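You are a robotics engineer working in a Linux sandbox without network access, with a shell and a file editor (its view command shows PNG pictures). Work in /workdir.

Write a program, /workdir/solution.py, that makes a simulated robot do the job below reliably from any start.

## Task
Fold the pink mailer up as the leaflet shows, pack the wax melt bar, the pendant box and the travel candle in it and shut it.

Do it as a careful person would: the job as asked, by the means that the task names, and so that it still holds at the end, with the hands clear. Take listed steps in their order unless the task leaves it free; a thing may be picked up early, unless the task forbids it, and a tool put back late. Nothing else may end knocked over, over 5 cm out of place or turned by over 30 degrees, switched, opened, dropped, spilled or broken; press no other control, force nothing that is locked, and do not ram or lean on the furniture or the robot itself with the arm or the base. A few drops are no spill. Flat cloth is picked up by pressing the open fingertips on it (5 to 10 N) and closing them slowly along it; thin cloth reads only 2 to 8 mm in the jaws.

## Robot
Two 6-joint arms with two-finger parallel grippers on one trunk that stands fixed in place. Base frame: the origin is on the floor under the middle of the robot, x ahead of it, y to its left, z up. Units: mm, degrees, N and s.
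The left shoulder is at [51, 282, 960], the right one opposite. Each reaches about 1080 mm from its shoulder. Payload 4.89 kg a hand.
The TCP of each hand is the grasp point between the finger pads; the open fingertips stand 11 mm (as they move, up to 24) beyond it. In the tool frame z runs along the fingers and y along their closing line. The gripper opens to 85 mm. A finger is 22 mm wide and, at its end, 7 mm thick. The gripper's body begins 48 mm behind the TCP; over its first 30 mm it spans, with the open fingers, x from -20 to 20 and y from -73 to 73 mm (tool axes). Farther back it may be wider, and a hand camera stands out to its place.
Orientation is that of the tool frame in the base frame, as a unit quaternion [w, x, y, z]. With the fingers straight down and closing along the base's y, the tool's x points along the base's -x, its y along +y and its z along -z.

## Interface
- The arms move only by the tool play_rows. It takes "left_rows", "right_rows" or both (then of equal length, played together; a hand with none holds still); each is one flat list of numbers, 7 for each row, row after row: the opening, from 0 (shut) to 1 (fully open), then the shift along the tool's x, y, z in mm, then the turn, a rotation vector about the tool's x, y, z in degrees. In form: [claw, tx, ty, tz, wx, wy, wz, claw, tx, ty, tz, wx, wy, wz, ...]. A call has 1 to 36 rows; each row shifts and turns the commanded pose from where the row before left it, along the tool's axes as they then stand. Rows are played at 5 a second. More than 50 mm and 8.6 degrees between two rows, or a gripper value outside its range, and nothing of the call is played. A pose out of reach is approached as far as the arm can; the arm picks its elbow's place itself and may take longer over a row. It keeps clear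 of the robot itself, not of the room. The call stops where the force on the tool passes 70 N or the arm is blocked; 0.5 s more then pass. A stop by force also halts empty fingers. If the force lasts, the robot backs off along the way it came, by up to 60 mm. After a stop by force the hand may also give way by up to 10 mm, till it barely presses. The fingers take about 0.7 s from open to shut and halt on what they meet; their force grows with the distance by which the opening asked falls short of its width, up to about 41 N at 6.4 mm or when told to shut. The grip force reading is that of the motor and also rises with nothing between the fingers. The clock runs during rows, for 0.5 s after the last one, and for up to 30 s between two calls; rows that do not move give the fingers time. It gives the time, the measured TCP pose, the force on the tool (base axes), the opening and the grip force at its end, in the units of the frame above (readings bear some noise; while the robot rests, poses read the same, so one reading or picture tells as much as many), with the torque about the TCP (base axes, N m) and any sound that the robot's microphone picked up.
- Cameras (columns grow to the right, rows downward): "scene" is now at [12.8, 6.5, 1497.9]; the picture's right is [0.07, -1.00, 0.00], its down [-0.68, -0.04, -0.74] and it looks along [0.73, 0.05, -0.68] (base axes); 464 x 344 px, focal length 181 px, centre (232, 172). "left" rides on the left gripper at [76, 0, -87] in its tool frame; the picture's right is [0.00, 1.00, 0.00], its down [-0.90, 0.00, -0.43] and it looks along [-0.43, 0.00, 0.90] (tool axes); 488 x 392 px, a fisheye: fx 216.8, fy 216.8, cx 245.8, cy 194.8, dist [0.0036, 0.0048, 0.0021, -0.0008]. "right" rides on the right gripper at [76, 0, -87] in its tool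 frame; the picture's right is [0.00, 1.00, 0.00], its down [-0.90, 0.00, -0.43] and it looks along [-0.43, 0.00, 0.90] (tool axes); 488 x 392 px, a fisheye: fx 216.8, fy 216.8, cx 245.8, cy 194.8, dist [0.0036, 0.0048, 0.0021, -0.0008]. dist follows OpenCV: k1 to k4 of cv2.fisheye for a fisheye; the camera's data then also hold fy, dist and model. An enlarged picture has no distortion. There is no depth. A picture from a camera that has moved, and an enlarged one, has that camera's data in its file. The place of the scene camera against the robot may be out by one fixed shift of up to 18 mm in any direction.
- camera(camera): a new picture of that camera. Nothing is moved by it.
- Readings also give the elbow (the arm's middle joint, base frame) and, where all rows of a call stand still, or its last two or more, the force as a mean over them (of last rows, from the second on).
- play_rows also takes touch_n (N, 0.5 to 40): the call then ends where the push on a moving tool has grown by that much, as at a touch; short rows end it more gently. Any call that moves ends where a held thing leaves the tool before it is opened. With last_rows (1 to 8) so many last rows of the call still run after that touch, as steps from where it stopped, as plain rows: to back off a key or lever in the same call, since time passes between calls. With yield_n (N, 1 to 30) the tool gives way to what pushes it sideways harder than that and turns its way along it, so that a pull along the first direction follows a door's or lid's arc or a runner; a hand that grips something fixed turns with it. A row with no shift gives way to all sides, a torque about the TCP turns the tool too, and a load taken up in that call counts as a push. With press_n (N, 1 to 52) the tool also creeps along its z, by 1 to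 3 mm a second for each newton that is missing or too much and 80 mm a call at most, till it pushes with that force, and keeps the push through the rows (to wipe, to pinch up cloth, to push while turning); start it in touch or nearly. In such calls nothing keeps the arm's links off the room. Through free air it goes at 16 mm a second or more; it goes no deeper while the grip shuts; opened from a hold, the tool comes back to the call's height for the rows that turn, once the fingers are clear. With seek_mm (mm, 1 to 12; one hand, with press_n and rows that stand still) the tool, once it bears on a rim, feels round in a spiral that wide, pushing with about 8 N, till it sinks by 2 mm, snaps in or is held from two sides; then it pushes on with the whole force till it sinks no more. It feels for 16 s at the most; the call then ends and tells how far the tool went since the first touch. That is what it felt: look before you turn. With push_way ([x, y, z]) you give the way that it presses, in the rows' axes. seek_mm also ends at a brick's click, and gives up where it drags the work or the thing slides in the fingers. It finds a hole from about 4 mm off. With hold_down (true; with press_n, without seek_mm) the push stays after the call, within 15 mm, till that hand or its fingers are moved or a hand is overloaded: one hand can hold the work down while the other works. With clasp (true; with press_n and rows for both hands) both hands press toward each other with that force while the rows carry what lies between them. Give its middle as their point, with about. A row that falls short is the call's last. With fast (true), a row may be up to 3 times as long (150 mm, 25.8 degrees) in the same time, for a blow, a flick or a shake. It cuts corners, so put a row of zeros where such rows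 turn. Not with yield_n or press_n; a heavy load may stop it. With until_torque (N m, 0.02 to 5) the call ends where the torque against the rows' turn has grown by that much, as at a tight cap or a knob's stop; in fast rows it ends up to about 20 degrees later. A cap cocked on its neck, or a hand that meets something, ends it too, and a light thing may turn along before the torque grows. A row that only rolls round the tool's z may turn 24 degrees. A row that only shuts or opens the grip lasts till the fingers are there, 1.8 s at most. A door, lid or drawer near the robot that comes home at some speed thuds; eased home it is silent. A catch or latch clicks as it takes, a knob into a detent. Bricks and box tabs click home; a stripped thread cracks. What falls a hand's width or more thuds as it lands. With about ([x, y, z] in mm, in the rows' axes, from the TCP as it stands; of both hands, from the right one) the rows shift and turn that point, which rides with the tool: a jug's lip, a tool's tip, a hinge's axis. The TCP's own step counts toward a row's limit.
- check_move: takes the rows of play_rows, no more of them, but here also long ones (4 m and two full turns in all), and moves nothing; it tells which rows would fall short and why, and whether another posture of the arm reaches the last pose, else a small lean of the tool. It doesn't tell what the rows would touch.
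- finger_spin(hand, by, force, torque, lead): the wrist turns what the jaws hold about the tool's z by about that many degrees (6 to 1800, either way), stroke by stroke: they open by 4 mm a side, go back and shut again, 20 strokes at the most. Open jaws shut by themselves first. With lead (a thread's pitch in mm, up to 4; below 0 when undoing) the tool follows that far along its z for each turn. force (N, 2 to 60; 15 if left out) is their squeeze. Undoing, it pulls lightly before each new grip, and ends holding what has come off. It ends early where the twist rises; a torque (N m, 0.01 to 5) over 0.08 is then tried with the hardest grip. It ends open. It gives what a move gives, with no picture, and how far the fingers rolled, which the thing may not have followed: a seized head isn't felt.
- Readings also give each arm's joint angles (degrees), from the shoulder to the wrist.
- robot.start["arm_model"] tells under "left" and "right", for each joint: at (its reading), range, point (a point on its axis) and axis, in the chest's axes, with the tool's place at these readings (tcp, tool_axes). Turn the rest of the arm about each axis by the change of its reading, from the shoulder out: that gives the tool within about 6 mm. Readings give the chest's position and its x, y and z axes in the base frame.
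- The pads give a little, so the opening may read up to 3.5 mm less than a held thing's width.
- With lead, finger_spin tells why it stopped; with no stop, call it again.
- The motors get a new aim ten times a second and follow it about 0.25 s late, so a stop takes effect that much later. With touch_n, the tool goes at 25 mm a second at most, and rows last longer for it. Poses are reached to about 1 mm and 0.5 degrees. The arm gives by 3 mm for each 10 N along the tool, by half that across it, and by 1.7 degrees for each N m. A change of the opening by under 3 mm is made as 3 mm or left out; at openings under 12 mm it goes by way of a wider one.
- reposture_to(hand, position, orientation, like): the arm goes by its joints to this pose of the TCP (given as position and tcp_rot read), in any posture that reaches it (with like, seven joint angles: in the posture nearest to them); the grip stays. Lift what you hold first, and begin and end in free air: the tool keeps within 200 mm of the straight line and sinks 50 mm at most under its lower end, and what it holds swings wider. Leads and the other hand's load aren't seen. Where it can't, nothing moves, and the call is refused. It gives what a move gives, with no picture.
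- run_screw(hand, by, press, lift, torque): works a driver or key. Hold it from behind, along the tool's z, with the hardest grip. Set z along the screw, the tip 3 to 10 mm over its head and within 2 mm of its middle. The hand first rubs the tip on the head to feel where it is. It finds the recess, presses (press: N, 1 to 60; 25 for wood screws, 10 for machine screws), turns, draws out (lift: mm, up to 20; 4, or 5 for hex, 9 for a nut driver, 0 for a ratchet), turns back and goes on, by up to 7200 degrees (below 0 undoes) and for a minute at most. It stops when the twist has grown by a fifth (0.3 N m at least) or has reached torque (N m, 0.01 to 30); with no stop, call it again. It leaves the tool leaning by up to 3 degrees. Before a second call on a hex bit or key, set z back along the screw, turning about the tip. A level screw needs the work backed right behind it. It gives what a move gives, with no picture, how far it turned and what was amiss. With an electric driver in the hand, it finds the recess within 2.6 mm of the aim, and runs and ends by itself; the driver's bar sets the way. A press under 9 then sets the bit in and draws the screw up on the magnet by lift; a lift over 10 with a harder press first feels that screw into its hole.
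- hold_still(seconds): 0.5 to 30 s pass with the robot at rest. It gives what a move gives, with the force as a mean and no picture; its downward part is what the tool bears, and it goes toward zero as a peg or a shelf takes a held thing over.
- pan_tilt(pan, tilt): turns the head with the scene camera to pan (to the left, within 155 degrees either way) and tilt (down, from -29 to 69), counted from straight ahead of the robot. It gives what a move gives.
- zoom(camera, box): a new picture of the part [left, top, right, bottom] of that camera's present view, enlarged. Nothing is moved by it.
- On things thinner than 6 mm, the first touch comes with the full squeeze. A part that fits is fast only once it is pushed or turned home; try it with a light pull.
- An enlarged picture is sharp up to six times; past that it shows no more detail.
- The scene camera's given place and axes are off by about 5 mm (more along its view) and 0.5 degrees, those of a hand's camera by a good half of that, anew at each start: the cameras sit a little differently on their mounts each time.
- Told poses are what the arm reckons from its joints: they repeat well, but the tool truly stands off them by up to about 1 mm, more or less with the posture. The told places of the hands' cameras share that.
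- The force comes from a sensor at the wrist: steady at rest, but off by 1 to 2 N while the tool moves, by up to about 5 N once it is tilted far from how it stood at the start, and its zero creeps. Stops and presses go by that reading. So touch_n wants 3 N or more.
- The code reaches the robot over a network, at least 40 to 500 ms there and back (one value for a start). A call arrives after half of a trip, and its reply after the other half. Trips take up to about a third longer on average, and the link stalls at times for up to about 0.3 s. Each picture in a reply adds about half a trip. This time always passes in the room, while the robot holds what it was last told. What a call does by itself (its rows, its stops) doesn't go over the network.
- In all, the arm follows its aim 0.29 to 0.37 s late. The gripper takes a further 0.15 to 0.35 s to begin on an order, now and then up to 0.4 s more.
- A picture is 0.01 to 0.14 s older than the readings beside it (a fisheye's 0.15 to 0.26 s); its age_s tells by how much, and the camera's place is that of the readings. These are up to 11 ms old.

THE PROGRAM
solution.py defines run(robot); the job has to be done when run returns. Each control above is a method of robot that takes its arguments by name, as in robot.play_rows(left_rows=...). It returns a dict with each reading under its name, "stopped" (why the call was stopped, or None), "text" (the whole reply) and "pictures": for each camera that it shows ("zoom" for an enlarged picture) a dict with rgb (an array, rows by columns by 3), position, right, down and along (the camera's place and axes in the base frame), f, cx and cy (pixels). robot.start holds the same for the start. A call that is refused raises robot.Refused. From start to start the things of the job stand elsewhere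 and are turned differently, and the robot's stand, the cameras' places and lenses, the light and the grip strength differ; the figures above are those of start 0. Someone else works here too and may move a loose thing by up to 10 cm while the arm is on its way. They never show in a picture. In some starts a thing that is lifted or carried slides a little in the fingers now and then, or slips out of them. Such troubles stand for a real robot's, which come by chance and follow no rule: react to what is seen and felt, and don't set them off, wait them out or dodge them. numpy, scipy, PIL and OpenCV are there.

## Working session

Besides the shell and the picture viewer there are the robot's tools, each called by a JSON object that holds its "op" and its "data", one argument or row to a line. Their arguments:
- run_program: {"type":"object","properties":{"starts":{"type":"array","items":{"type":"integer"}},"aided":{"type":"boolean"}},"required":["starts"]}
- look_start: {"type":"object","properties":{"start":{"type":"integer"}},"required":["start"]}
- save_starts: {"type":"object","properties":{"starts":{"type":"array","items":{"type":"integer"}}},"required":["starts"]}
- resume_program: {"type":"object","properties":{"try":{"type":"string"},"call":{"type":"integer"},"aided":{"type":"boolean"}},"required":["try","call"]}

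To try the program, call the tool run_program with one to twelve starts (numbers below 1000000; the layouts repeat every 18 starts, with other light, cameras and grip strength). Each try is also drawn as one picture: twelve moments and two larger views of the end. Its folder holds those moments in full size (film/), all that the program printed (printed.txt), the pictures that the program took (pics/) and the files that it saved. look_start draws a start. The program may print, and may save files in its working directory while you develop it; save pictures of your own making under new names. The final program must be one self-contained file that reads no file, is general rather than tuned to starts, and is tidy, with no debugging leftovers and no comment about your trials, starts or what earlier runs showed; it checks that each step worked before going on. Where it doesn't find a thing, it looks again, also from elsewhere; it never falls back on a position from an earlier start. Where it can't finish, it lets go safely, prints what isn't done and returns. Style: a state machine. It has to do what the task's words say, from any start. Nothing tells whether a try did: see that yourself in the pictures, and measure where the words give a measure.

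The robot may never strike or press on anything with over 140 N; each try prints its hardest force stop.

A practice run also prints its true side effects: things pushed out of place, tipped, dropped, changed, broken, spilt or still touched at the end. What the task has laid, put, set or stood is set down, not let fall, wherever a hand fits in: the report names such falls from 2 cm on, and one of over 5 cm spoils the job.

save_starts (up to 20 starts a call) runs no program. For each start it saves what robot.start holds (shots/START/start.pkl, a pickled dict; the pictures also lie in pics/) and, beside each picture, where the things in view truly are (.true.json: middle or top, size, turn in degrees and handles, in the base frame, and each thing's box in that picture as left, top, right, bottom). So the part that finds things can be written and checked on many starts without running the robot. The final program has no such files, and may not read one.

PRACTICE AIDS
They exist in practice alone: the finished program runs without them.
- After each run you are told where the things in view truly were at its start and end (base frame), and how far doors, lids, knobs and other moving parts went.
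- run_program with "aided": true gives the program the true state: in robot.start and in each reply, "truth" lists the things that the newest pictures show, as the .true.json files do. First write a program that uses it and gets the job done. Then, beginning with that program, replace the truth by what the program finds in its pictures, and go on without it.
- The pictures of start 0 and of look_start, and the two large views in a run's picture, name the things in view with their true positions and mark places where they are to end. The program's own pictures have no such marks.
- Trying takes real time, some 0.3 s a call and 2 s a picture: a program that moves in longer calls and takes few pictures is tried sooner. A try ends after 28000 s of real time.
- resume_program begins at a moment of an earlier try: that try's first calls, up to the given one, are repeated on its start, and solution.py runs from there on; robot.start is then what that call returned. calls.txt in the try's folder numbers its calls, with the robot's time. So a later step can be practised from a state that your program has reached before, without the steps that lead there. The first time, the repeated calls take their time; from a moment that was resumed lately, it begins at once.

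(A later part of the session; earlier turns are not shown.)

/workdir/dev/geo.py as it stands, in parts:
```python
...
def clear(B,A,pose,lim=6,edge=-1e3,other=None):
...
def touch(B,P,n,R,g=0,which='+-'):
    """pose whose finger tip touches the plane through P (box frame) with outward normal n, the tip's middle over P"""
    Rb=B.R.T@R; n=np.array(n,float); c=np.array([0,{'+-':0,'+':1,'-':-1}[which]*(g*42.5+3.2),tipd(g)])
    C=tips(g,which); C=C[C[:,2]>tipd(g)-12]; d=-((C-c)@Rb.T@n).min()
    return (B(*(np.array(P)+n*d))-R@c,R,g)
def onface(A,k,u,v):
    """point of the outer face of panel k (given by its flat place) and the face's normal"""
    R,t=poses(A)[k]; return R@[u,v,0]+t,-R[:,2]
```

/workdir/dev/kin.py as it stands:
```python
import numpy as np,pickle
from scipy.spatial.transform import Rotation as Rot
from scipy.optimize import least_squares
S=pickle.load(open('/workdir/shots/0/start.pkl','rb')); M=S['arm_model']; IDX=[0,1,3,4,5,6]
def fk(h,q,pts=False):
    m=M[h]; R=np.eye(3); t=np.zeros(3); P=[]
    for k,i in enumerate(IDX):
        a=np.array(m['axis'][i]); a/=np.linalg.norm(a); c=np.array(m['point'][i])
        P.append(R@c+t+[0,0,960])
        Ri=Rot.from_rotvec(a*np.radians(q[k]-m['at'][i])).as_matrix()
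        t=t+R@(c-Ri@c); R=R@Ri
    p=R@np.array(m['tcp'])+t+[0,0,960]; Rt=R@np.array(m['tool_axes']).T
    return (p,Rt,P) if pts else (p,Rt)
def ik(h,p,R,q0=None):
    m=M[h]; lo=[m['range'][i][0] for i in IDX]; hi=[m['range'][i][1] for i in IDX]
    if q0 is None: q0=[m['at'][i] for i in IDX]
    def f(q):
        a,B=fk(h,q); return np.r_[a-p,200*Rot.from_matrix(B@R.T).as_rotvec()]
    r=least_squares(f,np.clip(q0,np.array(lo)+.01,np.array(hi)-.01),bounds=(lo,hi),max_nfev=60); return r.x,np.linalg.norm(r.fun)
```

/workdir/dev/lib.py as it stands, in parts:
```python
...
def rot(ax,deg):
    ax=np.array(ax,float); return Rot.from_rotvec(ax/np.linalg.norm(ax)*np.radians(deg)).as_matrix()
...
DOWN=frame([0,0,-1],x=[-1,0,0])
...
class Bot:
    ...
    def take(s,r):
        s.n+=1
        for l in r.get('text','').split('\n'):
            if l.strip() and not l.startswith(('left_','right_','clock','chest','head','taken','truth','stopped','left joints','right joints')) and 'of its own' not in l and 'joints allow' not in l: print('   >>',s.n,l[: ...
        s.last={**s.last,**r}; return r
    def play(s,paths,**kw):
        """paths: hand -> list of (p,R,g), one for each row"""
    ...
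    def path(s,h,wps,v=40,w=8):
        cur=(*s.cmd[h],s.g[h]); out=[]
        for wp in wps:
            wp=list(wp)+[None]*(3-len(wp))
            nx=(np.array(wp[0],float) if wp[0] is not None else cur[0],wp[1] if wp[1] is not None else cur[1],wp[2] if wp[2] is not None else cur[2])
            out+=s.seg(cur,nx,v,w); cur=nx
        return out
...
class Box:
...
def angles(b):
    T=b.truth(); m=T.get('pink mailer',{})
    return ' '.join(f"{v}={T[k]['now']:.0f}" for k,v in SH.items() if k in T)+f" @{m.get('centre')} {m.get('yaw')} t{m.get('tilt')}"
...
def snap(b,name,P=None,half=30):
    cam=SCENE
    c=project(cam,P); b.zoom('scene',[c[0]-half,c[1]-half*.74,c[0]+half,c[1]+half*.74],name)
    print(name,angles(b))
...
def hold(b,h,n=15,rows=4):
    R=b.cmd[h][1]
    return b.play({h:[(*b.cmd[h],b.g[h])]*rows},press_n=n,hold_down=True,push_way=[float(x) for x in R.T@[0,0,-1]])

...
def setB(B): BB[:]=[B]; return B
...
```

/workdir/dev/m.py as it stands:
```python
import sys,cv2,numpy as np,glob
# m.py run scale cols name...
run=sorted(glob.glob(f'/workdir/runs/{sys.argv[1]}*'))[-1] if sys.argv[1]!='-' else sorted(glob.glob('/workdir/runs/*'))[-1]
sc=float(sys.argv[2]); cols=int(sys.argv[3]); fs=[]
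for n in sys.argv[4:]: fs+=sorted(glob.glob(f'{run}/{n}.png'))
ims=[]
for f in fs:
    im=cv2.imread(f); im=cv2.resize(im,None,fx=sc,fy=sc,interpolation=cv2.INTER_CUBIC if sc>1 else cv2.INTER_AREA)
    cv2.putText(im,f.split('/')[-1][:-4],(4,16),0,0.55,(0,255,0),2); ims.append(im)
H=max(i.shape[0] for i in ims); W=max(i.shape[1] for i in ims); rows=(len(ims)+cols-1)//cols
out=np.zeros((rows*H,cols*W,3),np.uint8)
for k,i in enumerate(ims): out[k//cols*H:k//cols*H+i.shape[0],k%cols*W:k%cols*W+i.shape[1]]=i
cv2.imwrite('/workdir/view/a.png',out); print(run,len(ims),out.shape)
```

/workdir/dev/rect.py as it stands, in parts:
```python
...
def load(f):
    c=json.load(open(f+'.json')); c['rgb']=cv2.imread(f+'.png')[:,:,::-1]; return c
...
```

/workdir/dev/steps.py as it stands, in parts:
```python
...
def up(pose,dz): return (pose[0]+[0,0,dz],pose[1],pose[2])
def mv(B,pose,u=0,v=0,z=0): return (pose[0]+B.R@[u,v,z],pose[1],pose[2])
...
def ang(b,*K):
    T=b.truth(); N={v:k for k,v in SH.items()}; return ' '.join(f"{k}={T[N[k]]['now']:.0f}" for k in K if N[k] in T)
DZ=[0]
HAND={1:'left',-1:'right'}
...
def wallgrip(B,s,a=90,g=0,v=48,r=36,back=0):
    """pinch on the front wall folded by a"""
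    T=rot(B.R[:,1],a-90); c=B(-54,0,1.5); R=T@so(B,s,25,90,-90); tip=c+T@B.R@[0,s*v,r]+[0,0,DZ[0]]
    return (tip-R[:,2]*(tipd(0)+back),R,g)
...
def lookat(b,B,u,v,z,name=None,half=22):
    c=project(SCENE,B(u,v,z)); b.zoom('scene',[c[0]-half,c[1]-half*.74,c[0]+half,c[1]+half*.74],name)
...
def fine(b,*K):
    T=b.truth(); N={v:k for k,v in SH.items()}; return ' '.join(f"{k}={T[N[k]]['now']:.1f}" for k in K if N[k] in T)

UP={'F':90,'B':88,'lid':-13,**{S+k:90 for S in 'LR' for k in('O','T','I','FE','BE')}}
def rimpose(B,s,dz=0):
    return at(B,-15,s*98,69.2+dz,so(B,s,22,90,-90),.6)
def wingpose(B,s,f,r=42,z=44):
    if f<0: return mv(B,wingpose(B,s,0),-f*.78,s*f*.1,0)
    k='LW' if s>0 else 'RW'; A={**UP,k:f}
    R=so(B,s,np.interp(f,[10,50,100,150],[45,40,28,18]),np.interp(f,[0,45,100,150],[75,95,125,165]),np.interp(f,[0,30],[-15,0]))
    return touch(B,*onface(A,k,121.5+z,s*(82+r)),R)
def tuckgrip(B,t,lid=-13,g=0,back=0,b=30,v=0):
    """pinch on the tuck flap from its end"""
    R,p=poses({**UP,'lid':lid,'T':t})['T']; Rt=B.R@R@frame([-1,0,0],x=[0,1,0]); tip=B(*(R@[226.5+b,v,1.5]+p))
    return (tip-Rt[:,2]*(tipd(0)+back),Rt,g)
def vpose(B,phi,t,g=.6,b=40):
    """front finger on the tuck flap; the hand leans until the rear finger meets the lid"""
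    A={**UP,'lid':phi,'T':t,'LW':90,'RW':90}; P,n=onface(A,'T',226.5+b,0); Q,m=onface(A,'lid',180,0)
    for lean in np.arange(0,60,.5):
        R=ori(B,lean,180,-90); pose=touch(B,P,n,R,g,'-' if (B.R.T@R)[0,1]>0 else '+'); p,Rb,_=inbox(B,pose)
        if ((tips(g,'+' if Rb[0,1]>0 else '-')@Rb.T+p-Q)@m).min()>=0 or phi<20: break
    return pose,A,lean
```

View /workdir/view/a.png

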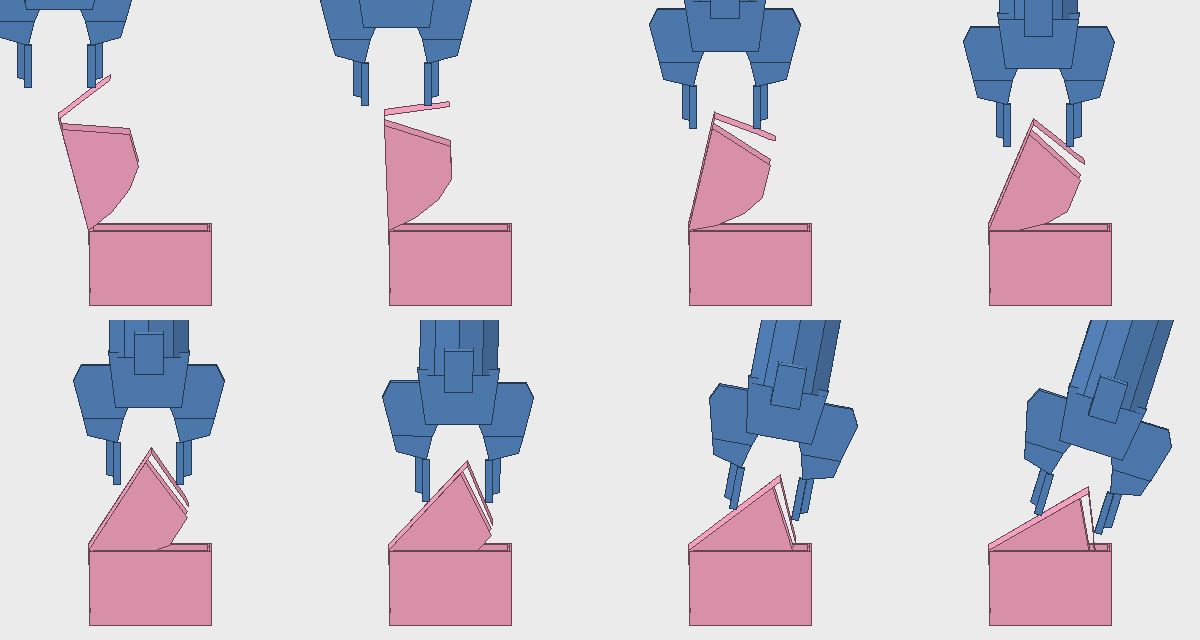

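```bash
cd /workdir && cat >> dev/steps.py <<'E'
def rimhold(b,B,s):
    h=HAND[s]; b.go(h,mv(B,rimpose(B,s,50),0,s*15,0),rimpose(B,s,12)); b.go(h,rimpose(B,s,1.5),v=4); hold(b,h,20,5); print('rim',b.st(h),angles(b)[-32:])
def letgo(b,B,s):
    h=HAND[s]; b.go(h,rimpose(B,s,12),v=4); b.go(h,mv(B,rimpose(B,s,70),-10,s*50,0))
def wing(b,B,s,top=160):
    h=HAND[s]; k='LW' if s>0 else 'RW'; P=lambda f:wingpose(B,s,f); p0=P(-25)
    b.go(h,mv(B,p0,-50,s*90,60),mv(B,p0,0,s*60,40)); b.go(h,p0,v=15)
    for a0,a1 in((-25,45),(45,100),(100,top)):
        b.play({h:[P(f) for f in np.linspace(a0,a1,int((a1-a0)/5)+1)]}); print(k,a1,b.F(h),ang(b,k,'B','lid'),angles(b)[-32:])
    b.take(b.r.hold_still(seconds=7)); print(ang(b,k,'B','lid'))
    b.play({h:[P(f) for f in np.linspace(top,75,12)]}); b.go(h,mv(B,P(75),-10,s*50,40),v=15); print(' rest',ang(b,k,'B','lid'))
def tuck(b,B):
    h='left'; L=lambda t:np.interp(t,[0,115],[-13,-25]); P=lambda t,**k:tuckgrip(B,t,L(t),v=20,**k)
    b.go(h,mv(B,P(0,g=.6,back=55),-40,80,0),P(0,g=.6,back=55)); b.go(h,P(0,g=.6),v=15); b.go(h,P(0)); print('tuck',b.last['left_finger_gap'],b.F(h),ang(b,'T','lid'))
    for a0,a1 in((0,60),(60,118)):
        b.play({h:[P(t) for t in np.linspace(a0,a1,13)]}); print(a1,b.F(h),ang(b,'T','lid'),angles(b)[-32:])
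    b.take(b.r.hold_still(seconds=7))
    b.play({h:[P(t) for t in np.linspace(118,68,10)]}); b.go(h,P(68,g=.5)); b.go(h,P(68,g=.5,back=50),v=15); print(' rest',ang(b,'T','lid','LW','RW'))
def shut(b,B):
    h='left'; K=('lid','T','LW','RW'); T=lambda f:np.interp(f,[-13,0,15,25,35,45],[66,85,98,106,111,113]); P=lambda f:vpose(B,f,T(f),.5)[0]
    b.go(h,mv(B,P(-13),-20,0,45),mv(B,P(-13),0,0,15)); lookat(b,B,0,0,100,half=35)
    for a0,a1 in((-13,5),(5,25),(25,45),(45,55),(55,63)):
        b.play({h:[P(f) for f in np.arange(a0,a1+1,2)]}); print(a1,b.F(h),ang(b,*K),angles(b)[-32:])
    lookat(b,B,0,0,70,'r1',half=30)
    R=P(63)[1]; w='+' if (B.R.T@R)[0,1]>0 else '-'
    A=lambda f,g,s=70:touch(B,*onface({**UP,'lid':f},'lid',121.5+s,0),R,g,w)
    b.play({h:[A(63,g) for g in np.linspace(.5,1,8)]}); print('open',b.F(h),ang(b,*K))
    for a0,a1 in((63,75),(75,85),(85,90),(90,93),(93,96)):
        b.play({h:[A(f,1) for f in np.arange(a0,a1+1,1.5)]}); print(a1,b.F(h),fine(b,*K))
    b.go(h,up(A(93,1),15),v=3); print('off',fine(b,*K)); b.go(h,up(A(93,1),120),v=15); print('off',fine(b,*K))
E
cat > solution.py <<'E'
import sys; sys.path.insert(0,'/workdir/dev')
from steps import *
def run(robot):
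    b=Bot(robot); b.g['right']=0; DZ[0]=2.5; B=setB(Box(690,199.8,-1))
    b.go('right',wallgrip(B,-1),v=8); print(angles(b))
    rimhold(b,B,1); b.go('right',wallgrip(B,-1,g=.3)); b.go('right',wallgrip(B,-1,g=.3,back=110),v=15); print('calls',b.n)
    wing(b,B,-1); rimhold(b,B,-1); letgo(b,B,1); wing(b,B,1); print('calls',b.n)
    tuck(b,B); print('calls',b.n); shut(b,B)
    b.take(robot.hold_still(seconds=20)); snap(b,'s2',B(0,0,60),40)
E
```

```text
(no output)
```

{"op": "resume_program", "data": {
  "try": "034_start0",
  "call": 119,
  "aided": true
}}

```text
start 0: the program ran to its end; ended at 519 s after 55 calls; force stops 0; side effects: order mailer right side is still touched; order mailer right roll is still touched; picture: runs/035_start0/film.png
truly, at the start (base frame, mm): pink mailer middle [772.0, 156.0, 741.0], turned -88.0 degrees; wax melt bar middle [1012.0, -197.0, 752.0], turned -73.0 degrees; pink mailer inside top [776.0, 156.0, 743.0], turned -88.0 degrees; pendant box middle [929.0, -217.0, 752.0], turned -80.0 degrees; travel candle middle [847.0, -237.0, 752.0], turned -70.0 degrees; pink mailer left front ear middle [681.0, 266.0, 741.0], turned to -0.0 degrees (shut 90.0, open 0.0); pink mailer front wall middle [685.0, 153.0, 741.0], turned to 0.0 degrees (shut 90.0, open 0.0); pink mailer left outer wall middle [767.0, 284.0, 741.0], turned to -0.0 degrees (shut 90.0, open 0.0); pink mailer left wall top middle [765.0, 321.0, 741.0], turned to 0.0 degrees (shut 90.0, open 0.0); pink mailer left inner wall middle [764.0, 358.0, 741.0], turned to 0.0 degrees (shut 90.0, open 0.0); pink mailer right front ear middle [691.0, 39.0, 741.0], turned to -0.0 degrees (shut 90.0, open 0.0); pink mailer left back ear middle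 [854.0, 274.0, 741.0], turned to 0.0 degrees (shut 90.0, open 0.0); pink mailer back wall middle [860.0, 160.0, 741.0], turned to -0.0 degrees (shut 90.0, open 0.0); pink mailer right outer wall middle [778.0, 29.0, 741.0], turned to -0.0 degrees (shut 90.0, open 0.0); pink mailer right wall top middle [779.0, -8.0, 741.0], turned to 0.0 degrees (shut 90.0, open 0.0)
truly, at the end (base frame, mm): pink mailer middle [692.0, 200.0, 741.0], turned -91.0 degrees; wax melt bar middle [1012.0, -197.0, 752.0], turned -73.0 degrees; travel candle middle [847.0, -237.0, 752.0], turned -70.0 degrees; pink mailer right wall top middle [690.0, 110.0, 810.0], turned to 89.4 degrees (shut 90.0, open 0.0); pink mailer right lid wing middle [686.0, 119.0, 821.0], turned to 93.7 degrees (shut 90.0, open 0.0); pink mailer tuck flap middle [633.0, 201.0, 863.0], turned to 55.3 degrees (shut 90.0, open 0.0); pink mailer right outer wall middle [690.0, 106.0, 776.0], turned to 90.0 degrees (shut 90.0, open 0.0); pink mailer right front ear middle [660.0, 111.0, 774.0], turned to 90.1 degrees (shut 90.0, open 0.0); pink mailer right back ear middle [719.0, 109.0, 774.0], turned to 90.2 degrees (shut 90.0, open 0.0); pink mailer lid middle [703.0, 199.0, 841.0], turned to 52.0 degrees (shut 90.0, open 0.0); pink mailer front wall middle [638.0, 201.0, 775.0], turned to 90.6 degrees (shut 90.0, open 0.0); pink mailer back wall middle [746.0, 198.0, 776.0], turned to 90.7 degrees (shut 90.0, open 0.0); pink mailer left lid wing middle [691.0, 281.0, 821.0], turned to 92.7 degrees (shut 90.0, open 0.0); pink mailer left wall top middle [694.0, 290.0, 810.0], turned to 88.7 degrees (shut 90.0, open 0.0); pink mailer left front ear middle [665.0, 291.0, 774.0], turned to 89.5 degrees (shut 90.0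, open 0.0); pink mailer left inner wall middle [694.0, 286.0, 776.0], turned to 90.7 degrees (shut 90.0, open 0.0)
truly, parts that move: pink mailer left front ear turns from 90 (shut) to 0 (open) degrees: -0 at the start, -0 to 153.7 on the way, 89.5 at the end; pink mailer front wall turns from 90 (shut) to 0 (open) degrees: 0 at the start, -0.3 to 91.1 on the way, 90.6 at the end; pink mailer left outer wall turns from 90 (shut) to 0 (open) degrees: -0 at the start, -0 to 90.4 on the way, 89.6 at the end; pink mailer left wall top turns from 90 (shut) to 0 (open) degrees: 0 at the start, 0 to 99.1 on the way, 88.7 at the end; pink mailer left inner wall turns from 90 (shut) to 0 (open) degrees: 0 at the start, 0 to 107.1 on the way, 90.7 at the end; pink mailer right front ear turns from 90 (shut) to 0 (open) degrees: -0 at the start, -0 to 156.9 on the way, 90.1 at the end; pink mailer left back ear turns from 90 (shut) to 0 (open) degrees: 0 at the start, -41.4 to 160 on the way, 89.5 at the end; pink mailer back wall turns from 90 (shut) to 0 (open) degrees: -0 at the start, -0 to 94.8 on the way, 90.7 at the end
LFE=90 RFE=90 RBE=90 F=90 B=89 LO=90 RO=90 LT=89 RT=89 LI=91 RI=90 @[690.0, 200.0, 743.0] -91.0 t1
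rim l tip[-14.2  99.   67.7] F[-4.2 -1.3 19.3]  @[690.0, 198.0, 743.0] -91.0 t1
calls 6
RW 45 [ 1.9 -3.6 -0.7] RW=26  @[690.0, 199.0, 744.0] -92.0 t1
RW 100 [ 0.8 -5.1 -0.3] RW=98  @[690.0, 199.0, 745.0] -92.0 t2
RW 160 [-1.2 -2.6 -0.5] RW=159 lid=-15  @[690.0, 199.0, 743.0] -92.0 t1
RW=158 lid=-15
 rest RW=94 B=89 lid=-15
rim r tip[-14.6 -97.   70. ] F[-4.3 -1.9 19.9]  @[691.0, 199.0, 741.0] -91.0 t0
  stopped: stopped in row 3 (left hand): the held thing left the tool; the commanded pose is now the measured one
LW 45 [ 1.3  0.3 -0.3] LW=29  @[691.0, 199.0, 743.0] -91.0 t1
LW 100 [1.6 2.1 0.3] LW=99 lid=-8  @[691.0, 199.0, 743.0] -91.0 t1
LW 160 [-0.4  1.4  0.3] LW=157 lid=-15  @[691.0, 199.0, 742.0] -91.0 t0
LW=156 lid=-15
 rest LW=93 B=89 lid=-15
calls 28
tuck 3.0 [-0.7 -1.3 -0.3] T=0 lid=-15
60 [-0.6  0.6  2.9] T=57 lid=-16  @[692.0, 200.0, 742.0] -91.0 t0
118 [-0.6  1.8  4.1] T=116 lid=-23  @[692.0, 200.0, 741.0] -91.0 t0
 rest T=66 lid=-15 LW=93 RW=94
calls 37
5 [0.9 0.8 1.3] lid=2 T=89 LW=93 RW=94  @[692.0, 200.0, 741.0] -91.0 t0
25 [ 0.7 -1.5  3.4] lid=19 T=105 LW=93 RW=94  @[692.0, 200.0, 741.0] -91.0 t0
45 [-1.3  0.3  4.5] lid=40 T=112 LW=93 RW=94  @[692.0, 200.0, 741.0] -91.0 t0
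55 [0.3 1.6 3.4] lid=50 T=112 LW=93 RW=94  @[692.0, 200.0, 741.0] -91.0 t0
63 [-0.7  1.2  3.2] lid=58 T=113 LW=93 RW=94  @[692.0, 200.0, 741.0] -91.0 t0
open [0.6 0.9 3.3] lid=58 T=69 LW=93 RW=94
75 [1.6 1.5 3.4] lid=70.8 T=68.7 LW=92.7 RW=93.7
85 [0.7 1.6 3.3] lid=81.2 T=68.6 LW=92.7 RW=93.7
90 [0.9 1.8 5.1] lid=84.1 T=62.3 LW=92.7 RW=93.7
93 [ 0.8  1.7 10. ] lid=85.8 T=56.3 LW=92.7 RW=93.7
96 [ 5.5  0.1 18.7] lid=86.0 T=55.0 LW=92.7 RW=93.7
  SHORT left [-2.1 -0.5 -4.8] 1.4 clock: 495.0 left_position: [629.9, 200.6, 806.2] left_tcp_rot: [0.188, 0.689, 0.676, 0.185] left_contact_force: [1.1, 2.0, 1.2] left_torque: [-0.2, 0.09, -0.05] left_finger_gap: 85.1 left_grip_force: 1.2 left_joint angles: [10.2, 32.2, 0.0, 122.8, 1
off lid=82.2 T=55.1 LW=92.7 RW=93.7
off lid=52.0 T=55.3 LW=92.7 RW=93.7
s2 RFE=90 RBE=90 F=91 B=91 RO=90 RT=89 RI=90 lid=52 LW=93 RW=94 T=55 @[692.0, 200.0, 741.0] -91.0 t0
```

```bash
cd /workdir && python3 dev/m.py - 1.2 2 r1 s2; sed -n 155,168p runs/035_start0/calls.txt
```

```text
/workdir/runs/035_start0 2 (413, 1114, 3)
155 461.8 s play_rows
156 463.6 s play_rows
157 465.9 s play_rows
158 466.2 s zoom
159 469.3 s play_rows
160 472.5 s play_rows
161 475.6 s play_rows
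162 477.8 s play_rows
163 479.7 s play_rows
164 480.0 s zoom
165 482.7 s play_rows
166 485.4 s play_rows
167 488.0 s play_rows
168 489.8 s play_rows
```

View /workdir/view/a.png

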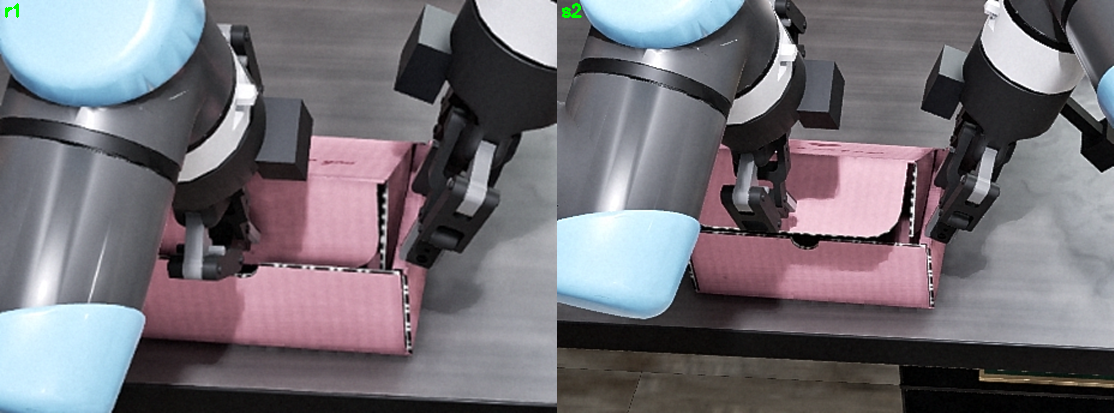

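```bash
cd /workdir && python3 - <<'E'
s=open('dev/steps.py').read()
a=s.index("    lookat(b,B,0,0,70,'r1',half=30)\n    R=P(63)")
s=s[:a]+'''    home(b,B)
def lidpose(B,f,sa,zb=76,g=.5):
    """rear finger on the lid at sa from its hinge, front finger tip at the height zb"""
    P,n=onface({**UP,'lid':f},'lid',121.5+sa,0); lean=np.degrees(np.arcsin(np.clip((P[2]+1.5-zb)/(g*85+6.4),-.5,.6))); R=ori(B,lean,180,-90)
    return touch(B,P,n,R,g,'+' if (B.R.T@R)[0,1]>0 else '-')
def home(b,B):
    h='left'; K=('lid','T','LW','RW','B')
    P=lambda f:lidpose(B,f,np.interp(f,[63,72,84,90],[66,64,74,84]),np.interp(f,[63,70,90],[78,76,73]))
    for a0,a1 in((63,72),(72,80),(80,86),(86,90),(90,93),(93,96),(96,99)):
        b.play({h:[P(f) for f in np.arange(a0,a1+1,1.5)]}); print(a1,b.F(h),fine(b,*K))
    b.go(h,up(P(93),15),v=3); print('off',fine(b,*K)); b.go(h,up(P(93),120),v=15); print('off',fine(b,*K))
'''
open('dev/steps.py','w').write(s)
E
cat > /tmp/t.py <<'E'
import sys; sys.path.insert(0,'/workdir/dev')
from steps import *
B=Box(690,200,0)
P,A,l=vpose(B,63,113,.5); print(B.inv(P[0]),l)
for f in(63,68,72,80,86,90,93):
    P=lidpose(B,f,np.interp(f,[63,72,84,90],[66,64,74,84]),np.interp(f,[63,70,90],[78,76,73])); print(f,B.inv(P[0]),round(np.degrees(np.arcsin(P[1][0,2])),1),clear(B,{**A,'lid':f,'T':178-f},P,8))
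E
python3 /tmp/t.py
cat > solution.py <<'E'
import sys; sys.path.insert(0,'/workdir/dev')
from steps import *
def run(robot):
    b=Bot(robot); b.g['left']=.5; DZ[0]=2.5; B=setB(Box(690,199.8,-1))
    home(b,B)
    b.take(robot.hold_still(seconds=20)); snap(b,'s2',B(0,0,60),40)
E
```

```text
[-34.8   0.  112.4] 32.0
63 [-31.8   0.  110.8] 31.8 lid:pad+=-0.0 T:pad-=-1.4
68 [-33.1   0.  108.2] 26.3 lid:pad+=-0.0 F:pad-=7.3 T:pad-=-1.1
72 [-33.5   0.  106. ] 21.7 lid:pad+=0.0 F:pad-=4.8 T:pad-=-0.7
80 [-41.4   0.  102.1] 14.3 lid:pad+=0.0 F:pad-=4.7 T:pad-=7.5
86 [-47.5   0.   98.2] 7.6 lid:pad+=-0.0
90 [-52.8   0.   95. ] 2.2 lid:pad+=-0.0
93 [-50.9   0.   92.8] -2.9 lid:pad+=-0.0
```

{"op": "resume_program", "data": {
  "try": "035_start0",
  "call": 163,
  "aided": true
}}

```text
start 0: the program ran to its end; ended at 519 s after 11 calls; force stops 0; side effects: order mailer right side is still touched; order mailer right roll is still touched; picture: runs/036_start0/film.png
truly, at the start (base frame, mm): pink mailer middle [772.0, 156.0, 741.0], turned -88.0 degrees; wax melt bar middle [1012.0, -197.0, 752.0], turned -73.0 degrees; pink mailer inside top [776.0, 156.0, 743.0], turned -88.0 degrees; pendant box middle [929.0, -217.0, 752.0], turned -80.0 degrees; travel candle middle [847.0, -237.0, 752.0], turned -70.0 degrees; pink mailer left front ear middle [681.0, 266.0, 741.0], turned to -0.0 degrees (shut 90.0, open 0.0); pink mailer front wall middle [685.0, 153.0, 741.0], turned to 0.0 degrees (shut 90.0, open 0.0); pink mailer left outer wall middle [767.0, 284.0, 741.0], turned to -0.0 degrees (shut 90.0, open 0.0); pink mailer left wall top middle [765.0, 321.0, 741.0], turned to 0.0 degrees (shut 90.0, open 0.0); pink mailer left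 inner wall middle [764.0, 358.0, 741.0], turned to 0.0 degrees (shut 90.0, open 0.0); pink mailer right front ear middle [691.0, 39.0, 741.0], turned to -0.0 degrees (shut 90.0, open 0.0); pink mailer left back ear middle [854.0, 274.0, 741.0], turned to 0.0 degrees (shut 90.0, open 0.0); pink mailer back wall middle [860.0, 160.0, 741.0], turned to -0.0 degrees (shut 90.0, open 0.0); pink mailer right outer wall middle [778.0, 29.0, 741.0], turned to -0.0 degrees (shut 90.0, open 0.0); pink mailer right wall top middle [779.0, -8.0, 741.0], turned to 0.0 degrees (shut 90.0, open 0.0)
truly, at the end (base frame, mm): pink mailer middle [692.0, 200.0, 741.0], turned -91.0 degrees; pink mailer inside top [696.0, 200.0, 743.0], turned -91.0 degrees; travel candle middle [847.0, -237.0, 752.0], turned -70.0 degrees; pink mailer right wall top middle [690.0, 110.0, 810.0], turned to 89.4 degrees (shut 90.0, open 0.0); pink mailer right lid wing middle [692.0, 119.0, 782.0], turned to 93.7 degrees (shut 90.0, open 0.0); pink mailer right outer wall middle [690.0, 107.0, 776.0], turned to 90.1 degrees (shut 90.0, open 0.0); pink mailer right inner wall middle [690.0, 114.0, 776.0], turned to 90.0 degrees (shut 90.0, open 0.0); pink mailer right front ear middle [660.0, 111.0, 774.0], turned to 90.1 degrees (shut 90.0, open 0.0); pink mailer lid middle [693.0, 200.0, 807.0], turned to 91.2 degrees (shut 90.0, open 0.0); pink mailer tuck flap middle [641.0, 201.0, 775.0], turned to 88.4 degrees (shut 90.0, open 0.0); pink mailer front wall middle [638.0, 201.0, 775.0], turned to 89.4 degrees (shut 90.0, open 0.0); pink mailer back wall middle [746.0, 198.0, 776.0], turned to 91.0 degrees (shut 90.0, open 0.0); pink mailer left wall top middle [694.0, 290.0, 810.0], turned to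 88.7 degrees (shut 90.0, open 0.0); pink mailer left lid wing middle [696.0, 280.0, 782.0], turned to 92.7 degrees (shut 90.0, open 0.0); pink mailer left inner wall middle [694.0, 286.0, 776.0], turned to 90.7 degrees (shut 90.0, open 0.0); pink mailer left outer wall middle [695.0, 293.0, 776.0], turned to 89.6 degrees (shut 90.0, open 0.0)
truly, parts that move: pink mailer left front ear turns from 90 (shut) to 0 (open) degrees: -0 at the start, -0 to -0 on the way, -0 at the end; pink mailer front wall turns from 90 (shut) to 0 (open) degrees: 0 at the start, 0 to 90.1 on the way, 89.4 at the end; pink mailer left outer wall turns from 90 (shut) to 0 (open) degrees: -0 at the start, -0 to 90.4 on the way, 89.6 at the end; pink mailer left wall top turns from 90 (shut) to 0 (open) degrees: 0 at the start, 0 to 88.7 on the way, 88.7 at the end; pink mailer left inner wall turns from 90 (shut) to 0 (open) degrees: 0 at the start, 0 to 90.7 on the way, 90.7 at the end; pink mailer right front ear turns from 90 (shut) to 0 (open) degrees: -0 at the start, -0 to 90.1 on the way, 90.1 at the end; pink mailer left back ear turns from 90 (shut) to 0 (open) degrees: 0 at the start, 0 to 0 on the way, 0 at the end; pink mailer back wall turns from 90 (shut) to 0 (open) degrees: -0 at the start, -0 to 91.1 on the way, 91 at the end
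72 [-1.9  1.9  4.5] lid=68.9 T=105.5 LW=92.7 RW=93.7 B=90.3
80 [3.  0.9 2.3] lid=74.8 T=101.9 LW=92.7 RW=93.7 B=91.1
86 [1.2 0.9 2.3] lid=82.2 T=96.8 LW=92.7 RW=93.7 B=91.1
90 [0.7 1.3 2.9] lid=87.1 T=92.5 LW=92.7 RW=93.7 B=91.1
93 [0.8 0.1 2.6] lid=89.2 T=90.5 LW=92.7 RW=93.7 B=91.1
96 [-0.2 -0.4  4.7] lid=91.5 T=88.1 LW=92.7 RW=93.7 B=91.1
99 [2.6 0.  8.7] lid=91.4 T=88.2 LW=92.7 RW=93.7 B=91.1
off lid=91.4 T=88.2 LW=92.7 RW=93.7 B=91.1
off lid=91.4 T=88.2 LW=92.7 RW=93.7 B=91.1
s2 RFE=90 F=89 B=91 RO=90 LT=89 RT=89 RI=90 lid=91 LW=93 RW=94 T=88 @[692.0, 200.0, 741.0] -91.0 t0
```

```bash
cd /workdir
cat > /tmp/t.py <<'E'
import sys; sys.path.insert(0,'/workdir/dev')
import kin,pickle,json,glob
from lib import *
for s in range(18):
    S=pickle.load(open(f'shots/{s}/start.pkl','rb')); kin.M=S['arm_model']; T={}
    for f in glob.glob(f'shots/{s}/pics/*.true.json'):
        for x in json.load(open(f)): T[x['name']]=x
    out=f"{s} chest{S['chest position']} M{T['pink mailer']['centre'][:2]} {T['pink mailer']['yaw']+90:.0f} |"
    for n in('wax melt bar','pendant box','travel candle'):
        if n not in T: out+=' -'; continue
        t=T[n]; a=(t['yaw']+90)%180-90; p=np.array([*t['centre'][:2],770.]); R=rot([0,0,1],a)@DOWN
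        q,e=kin.ik('right',p,R); q2,e2=kin.ik('right',p+[0,0,100],R)
        out+=f" {t['centre'][:2]} {a:.0f} r={np.hypot(p[0]-51,p[1]+282):.0f} e={e:.0f}/{e2:.0f} el={q[2]:.0f}|"
    print(out)
E
python3 /tmp/t.py
```

```text
Traceback (most recent call last):
  File "/tmp/t.py", line 7, in <module>
    for x in json.load(open(f)): T[x['name']]=x
                                   ~^^^^^^^^
TypeError: string indices must be integers, not 'str'
```

```bash
cd /workdir && python3 -c "
import json; t=json.load(open('shots/0/pics/000_scene.true.json')); print(t.keys())"; sed -i "s/for x in json.load(open(f)):/for x in json.load(open(f))['things']:/" /tmp/t.py; python3 /tmp/t.py
```

```text
dict_keys(['time_s', 'things'])
0 chest[0.1, -0.0, 960.1] M[772.0, 156.0] 2 | [1012.0, -197.0] -73 r=965 e=34/40 el=2| [929.0, -217.0] -80 r=880 e=0/0 el=33| [847.0, -237.0] -70 r=797 e=0/0 el=62|
1 chest[0.1, -0.1, 960.0] M[778.0, 92.0] 21 | [710.0, -276.0] -70 r=659 e=0/0 el=95| [791.0, -251.0] -77 r=741 e=0/0 el=77| [872.0, -225.0] -67 r=823 e=0/0 el=55|
2 chest[0.0, 0.0, 959.9] M[756.0, 175.0] -3 | [774.0, -315.0] 15 r=724 e=0/0 el=83| [757.0, -232.0] 8 r=708 e=0/0 el=83| [739.0, -149.0] 18 r=701 e=0/0 el=81|
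3 chest[-0.1, -0.0, 960.1] M[744.0, 253.0] -13 | [892.0, -91.0] -81 r=862 e=0/0 el=31| [807.0, -100.0] -88 r=778 e=0/0 el=61| [723.0, -108.0] -78 r=694 e=0/0 el=81|
4 chest[0.1, 0.1, 960.2] M[757.0, 226.0] -16 | [864.0, -168.0] -90 r=821 e=0/0 el=52| [779.0, -165.0] 83 r=737 e=0/0 el=74| [694.0, -161.0] -87 r=654 e=0/0 el=91|
5 chest[0.0, -0.2, 959.9] M[728.0, 232.0] -23 | [922.0, -84.0] -66 r=893 e=0/8 el=2| [843.0, -114.0] -73 r=810 e=0/0 el=53| [763.0, -145.0] -63 r=725 e=0/0 el=76|
6 chest[-0.1, 0.0, 960.0] M[789.0, 186.0] -38 | [856.0, -139.0] -88 r=818 e=0/0 el=52| [771.0, -138.0] 85 r=734 e=0/0 el=73| [686.0, -137.0] -85 r=651 e=0/0 el=90|
7 chest[-0.1, -0.2, 959.9] M[735.0, 146.0] 32 | [860.0, -179.0] -87 r=816 e=0/0 el=54| [775.0, -178.0] 86 r=731 e=0/0 el=76| [690.0, -177.0] -84 r=648 e=0/0 el=93|
8 chest[0.1, -0.1, 959.8] M[742.0, 244.0] 12 | [920.0, 6.0] 10 r=915 e=22/29 el=2| [930.0, -78.0] 3 r=902 e=6/14 el=2| [940.0, -163.0] 13 r=897 e=0/3 el=16|
9 chest[0.0, 0.1, 959.8] M[754.0, 175.0] 5 | [932.0, -257.0] -11 r=881 e=0/0 el=35| [953.0, -175.0] -18 r=908 e=1/8 el=2| [974.0, -93.0] -8 r=942 e=29/36 el=2|
10 chest[0.0, -0.1, 960.1] M[768.0, 226.0] -33 | [986.0, -119.0] -78 r=949 e=31/38 el=2| [902.0, -133.0] -85 r=864 e=0/0 el=34| [819.0, -146.0] -75 r=780 e=0/0 el=63|
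11 chest[0.1, 0.1, 960.1] M[747.0, 59.0] 5 | [742.0, -408.0] 10 r=702 e=0/0 el=91| [732.0, -324.0] 3 r=682 e=0/0 el=92| [723.0, -240.0] 13 r=673 e=0/0 el=90|
12 chest[0.0, 0.0, 959.9] M[772.0, 235.0] -11 | [784.0, -279.0] 21 r=733 e=0/0 el=80| [759.0, -198.0] 14 r=713 e=0/0 el=81| [733.0, -117.0] 24 r=702 e=0/0 el=80|
13 chest[0.0, 0.0, 960.0] M[732.0, 306.0] 14 | [725.0, -94.0] 15 r=700 e=0/0 el=79| [742.0, -177.0] 8 r=699 e=0/0 el=83| [760.0, -260.0] 18 r=709 e=0/0 el=84|
14 chest[0.0, 0.0, 960.1] M[738.0, 163.0] 17 | [963.0, -103.0] -11 r=929 e=20/27 el=2| [943.0, -186.0] -18 r=897 e=0/1 el=19| [923.0, -269.0] -8 r=872 e=0/0 el=40|
15 chest[-0.0, -0.1, 960.1] M[773.0, 167.0] 7 | [973.0, -240.0] -87 r=923 e=3/11 el=2| [888.0, -240.0] 86 r=838 e=0/0 el=51| [803.0, -239.0] -84 r=753 e=0/0 el=74|
16 chest[0.1, -0.0, 960.0] M[768.0, 235.0] -16 | [779.0, -254.0] 9 r=729 e=0/0 el=80| [769.0, -169.0] 2 r=727 e=0/0 el=76| [760.0, -85.0] 12 r=736 e=0/0 el=71|
17 chest[-0.0, -0.1, 960.0] M[733.0, 248.0] 3 | [733.0, -96.0] 78 r=707 e=0/0 el=78| [815.0, -119.0] 71 r=781 e=0/0 el=61| [897.0, -141.0] 81 r=858 e=0/0 el=37|
```

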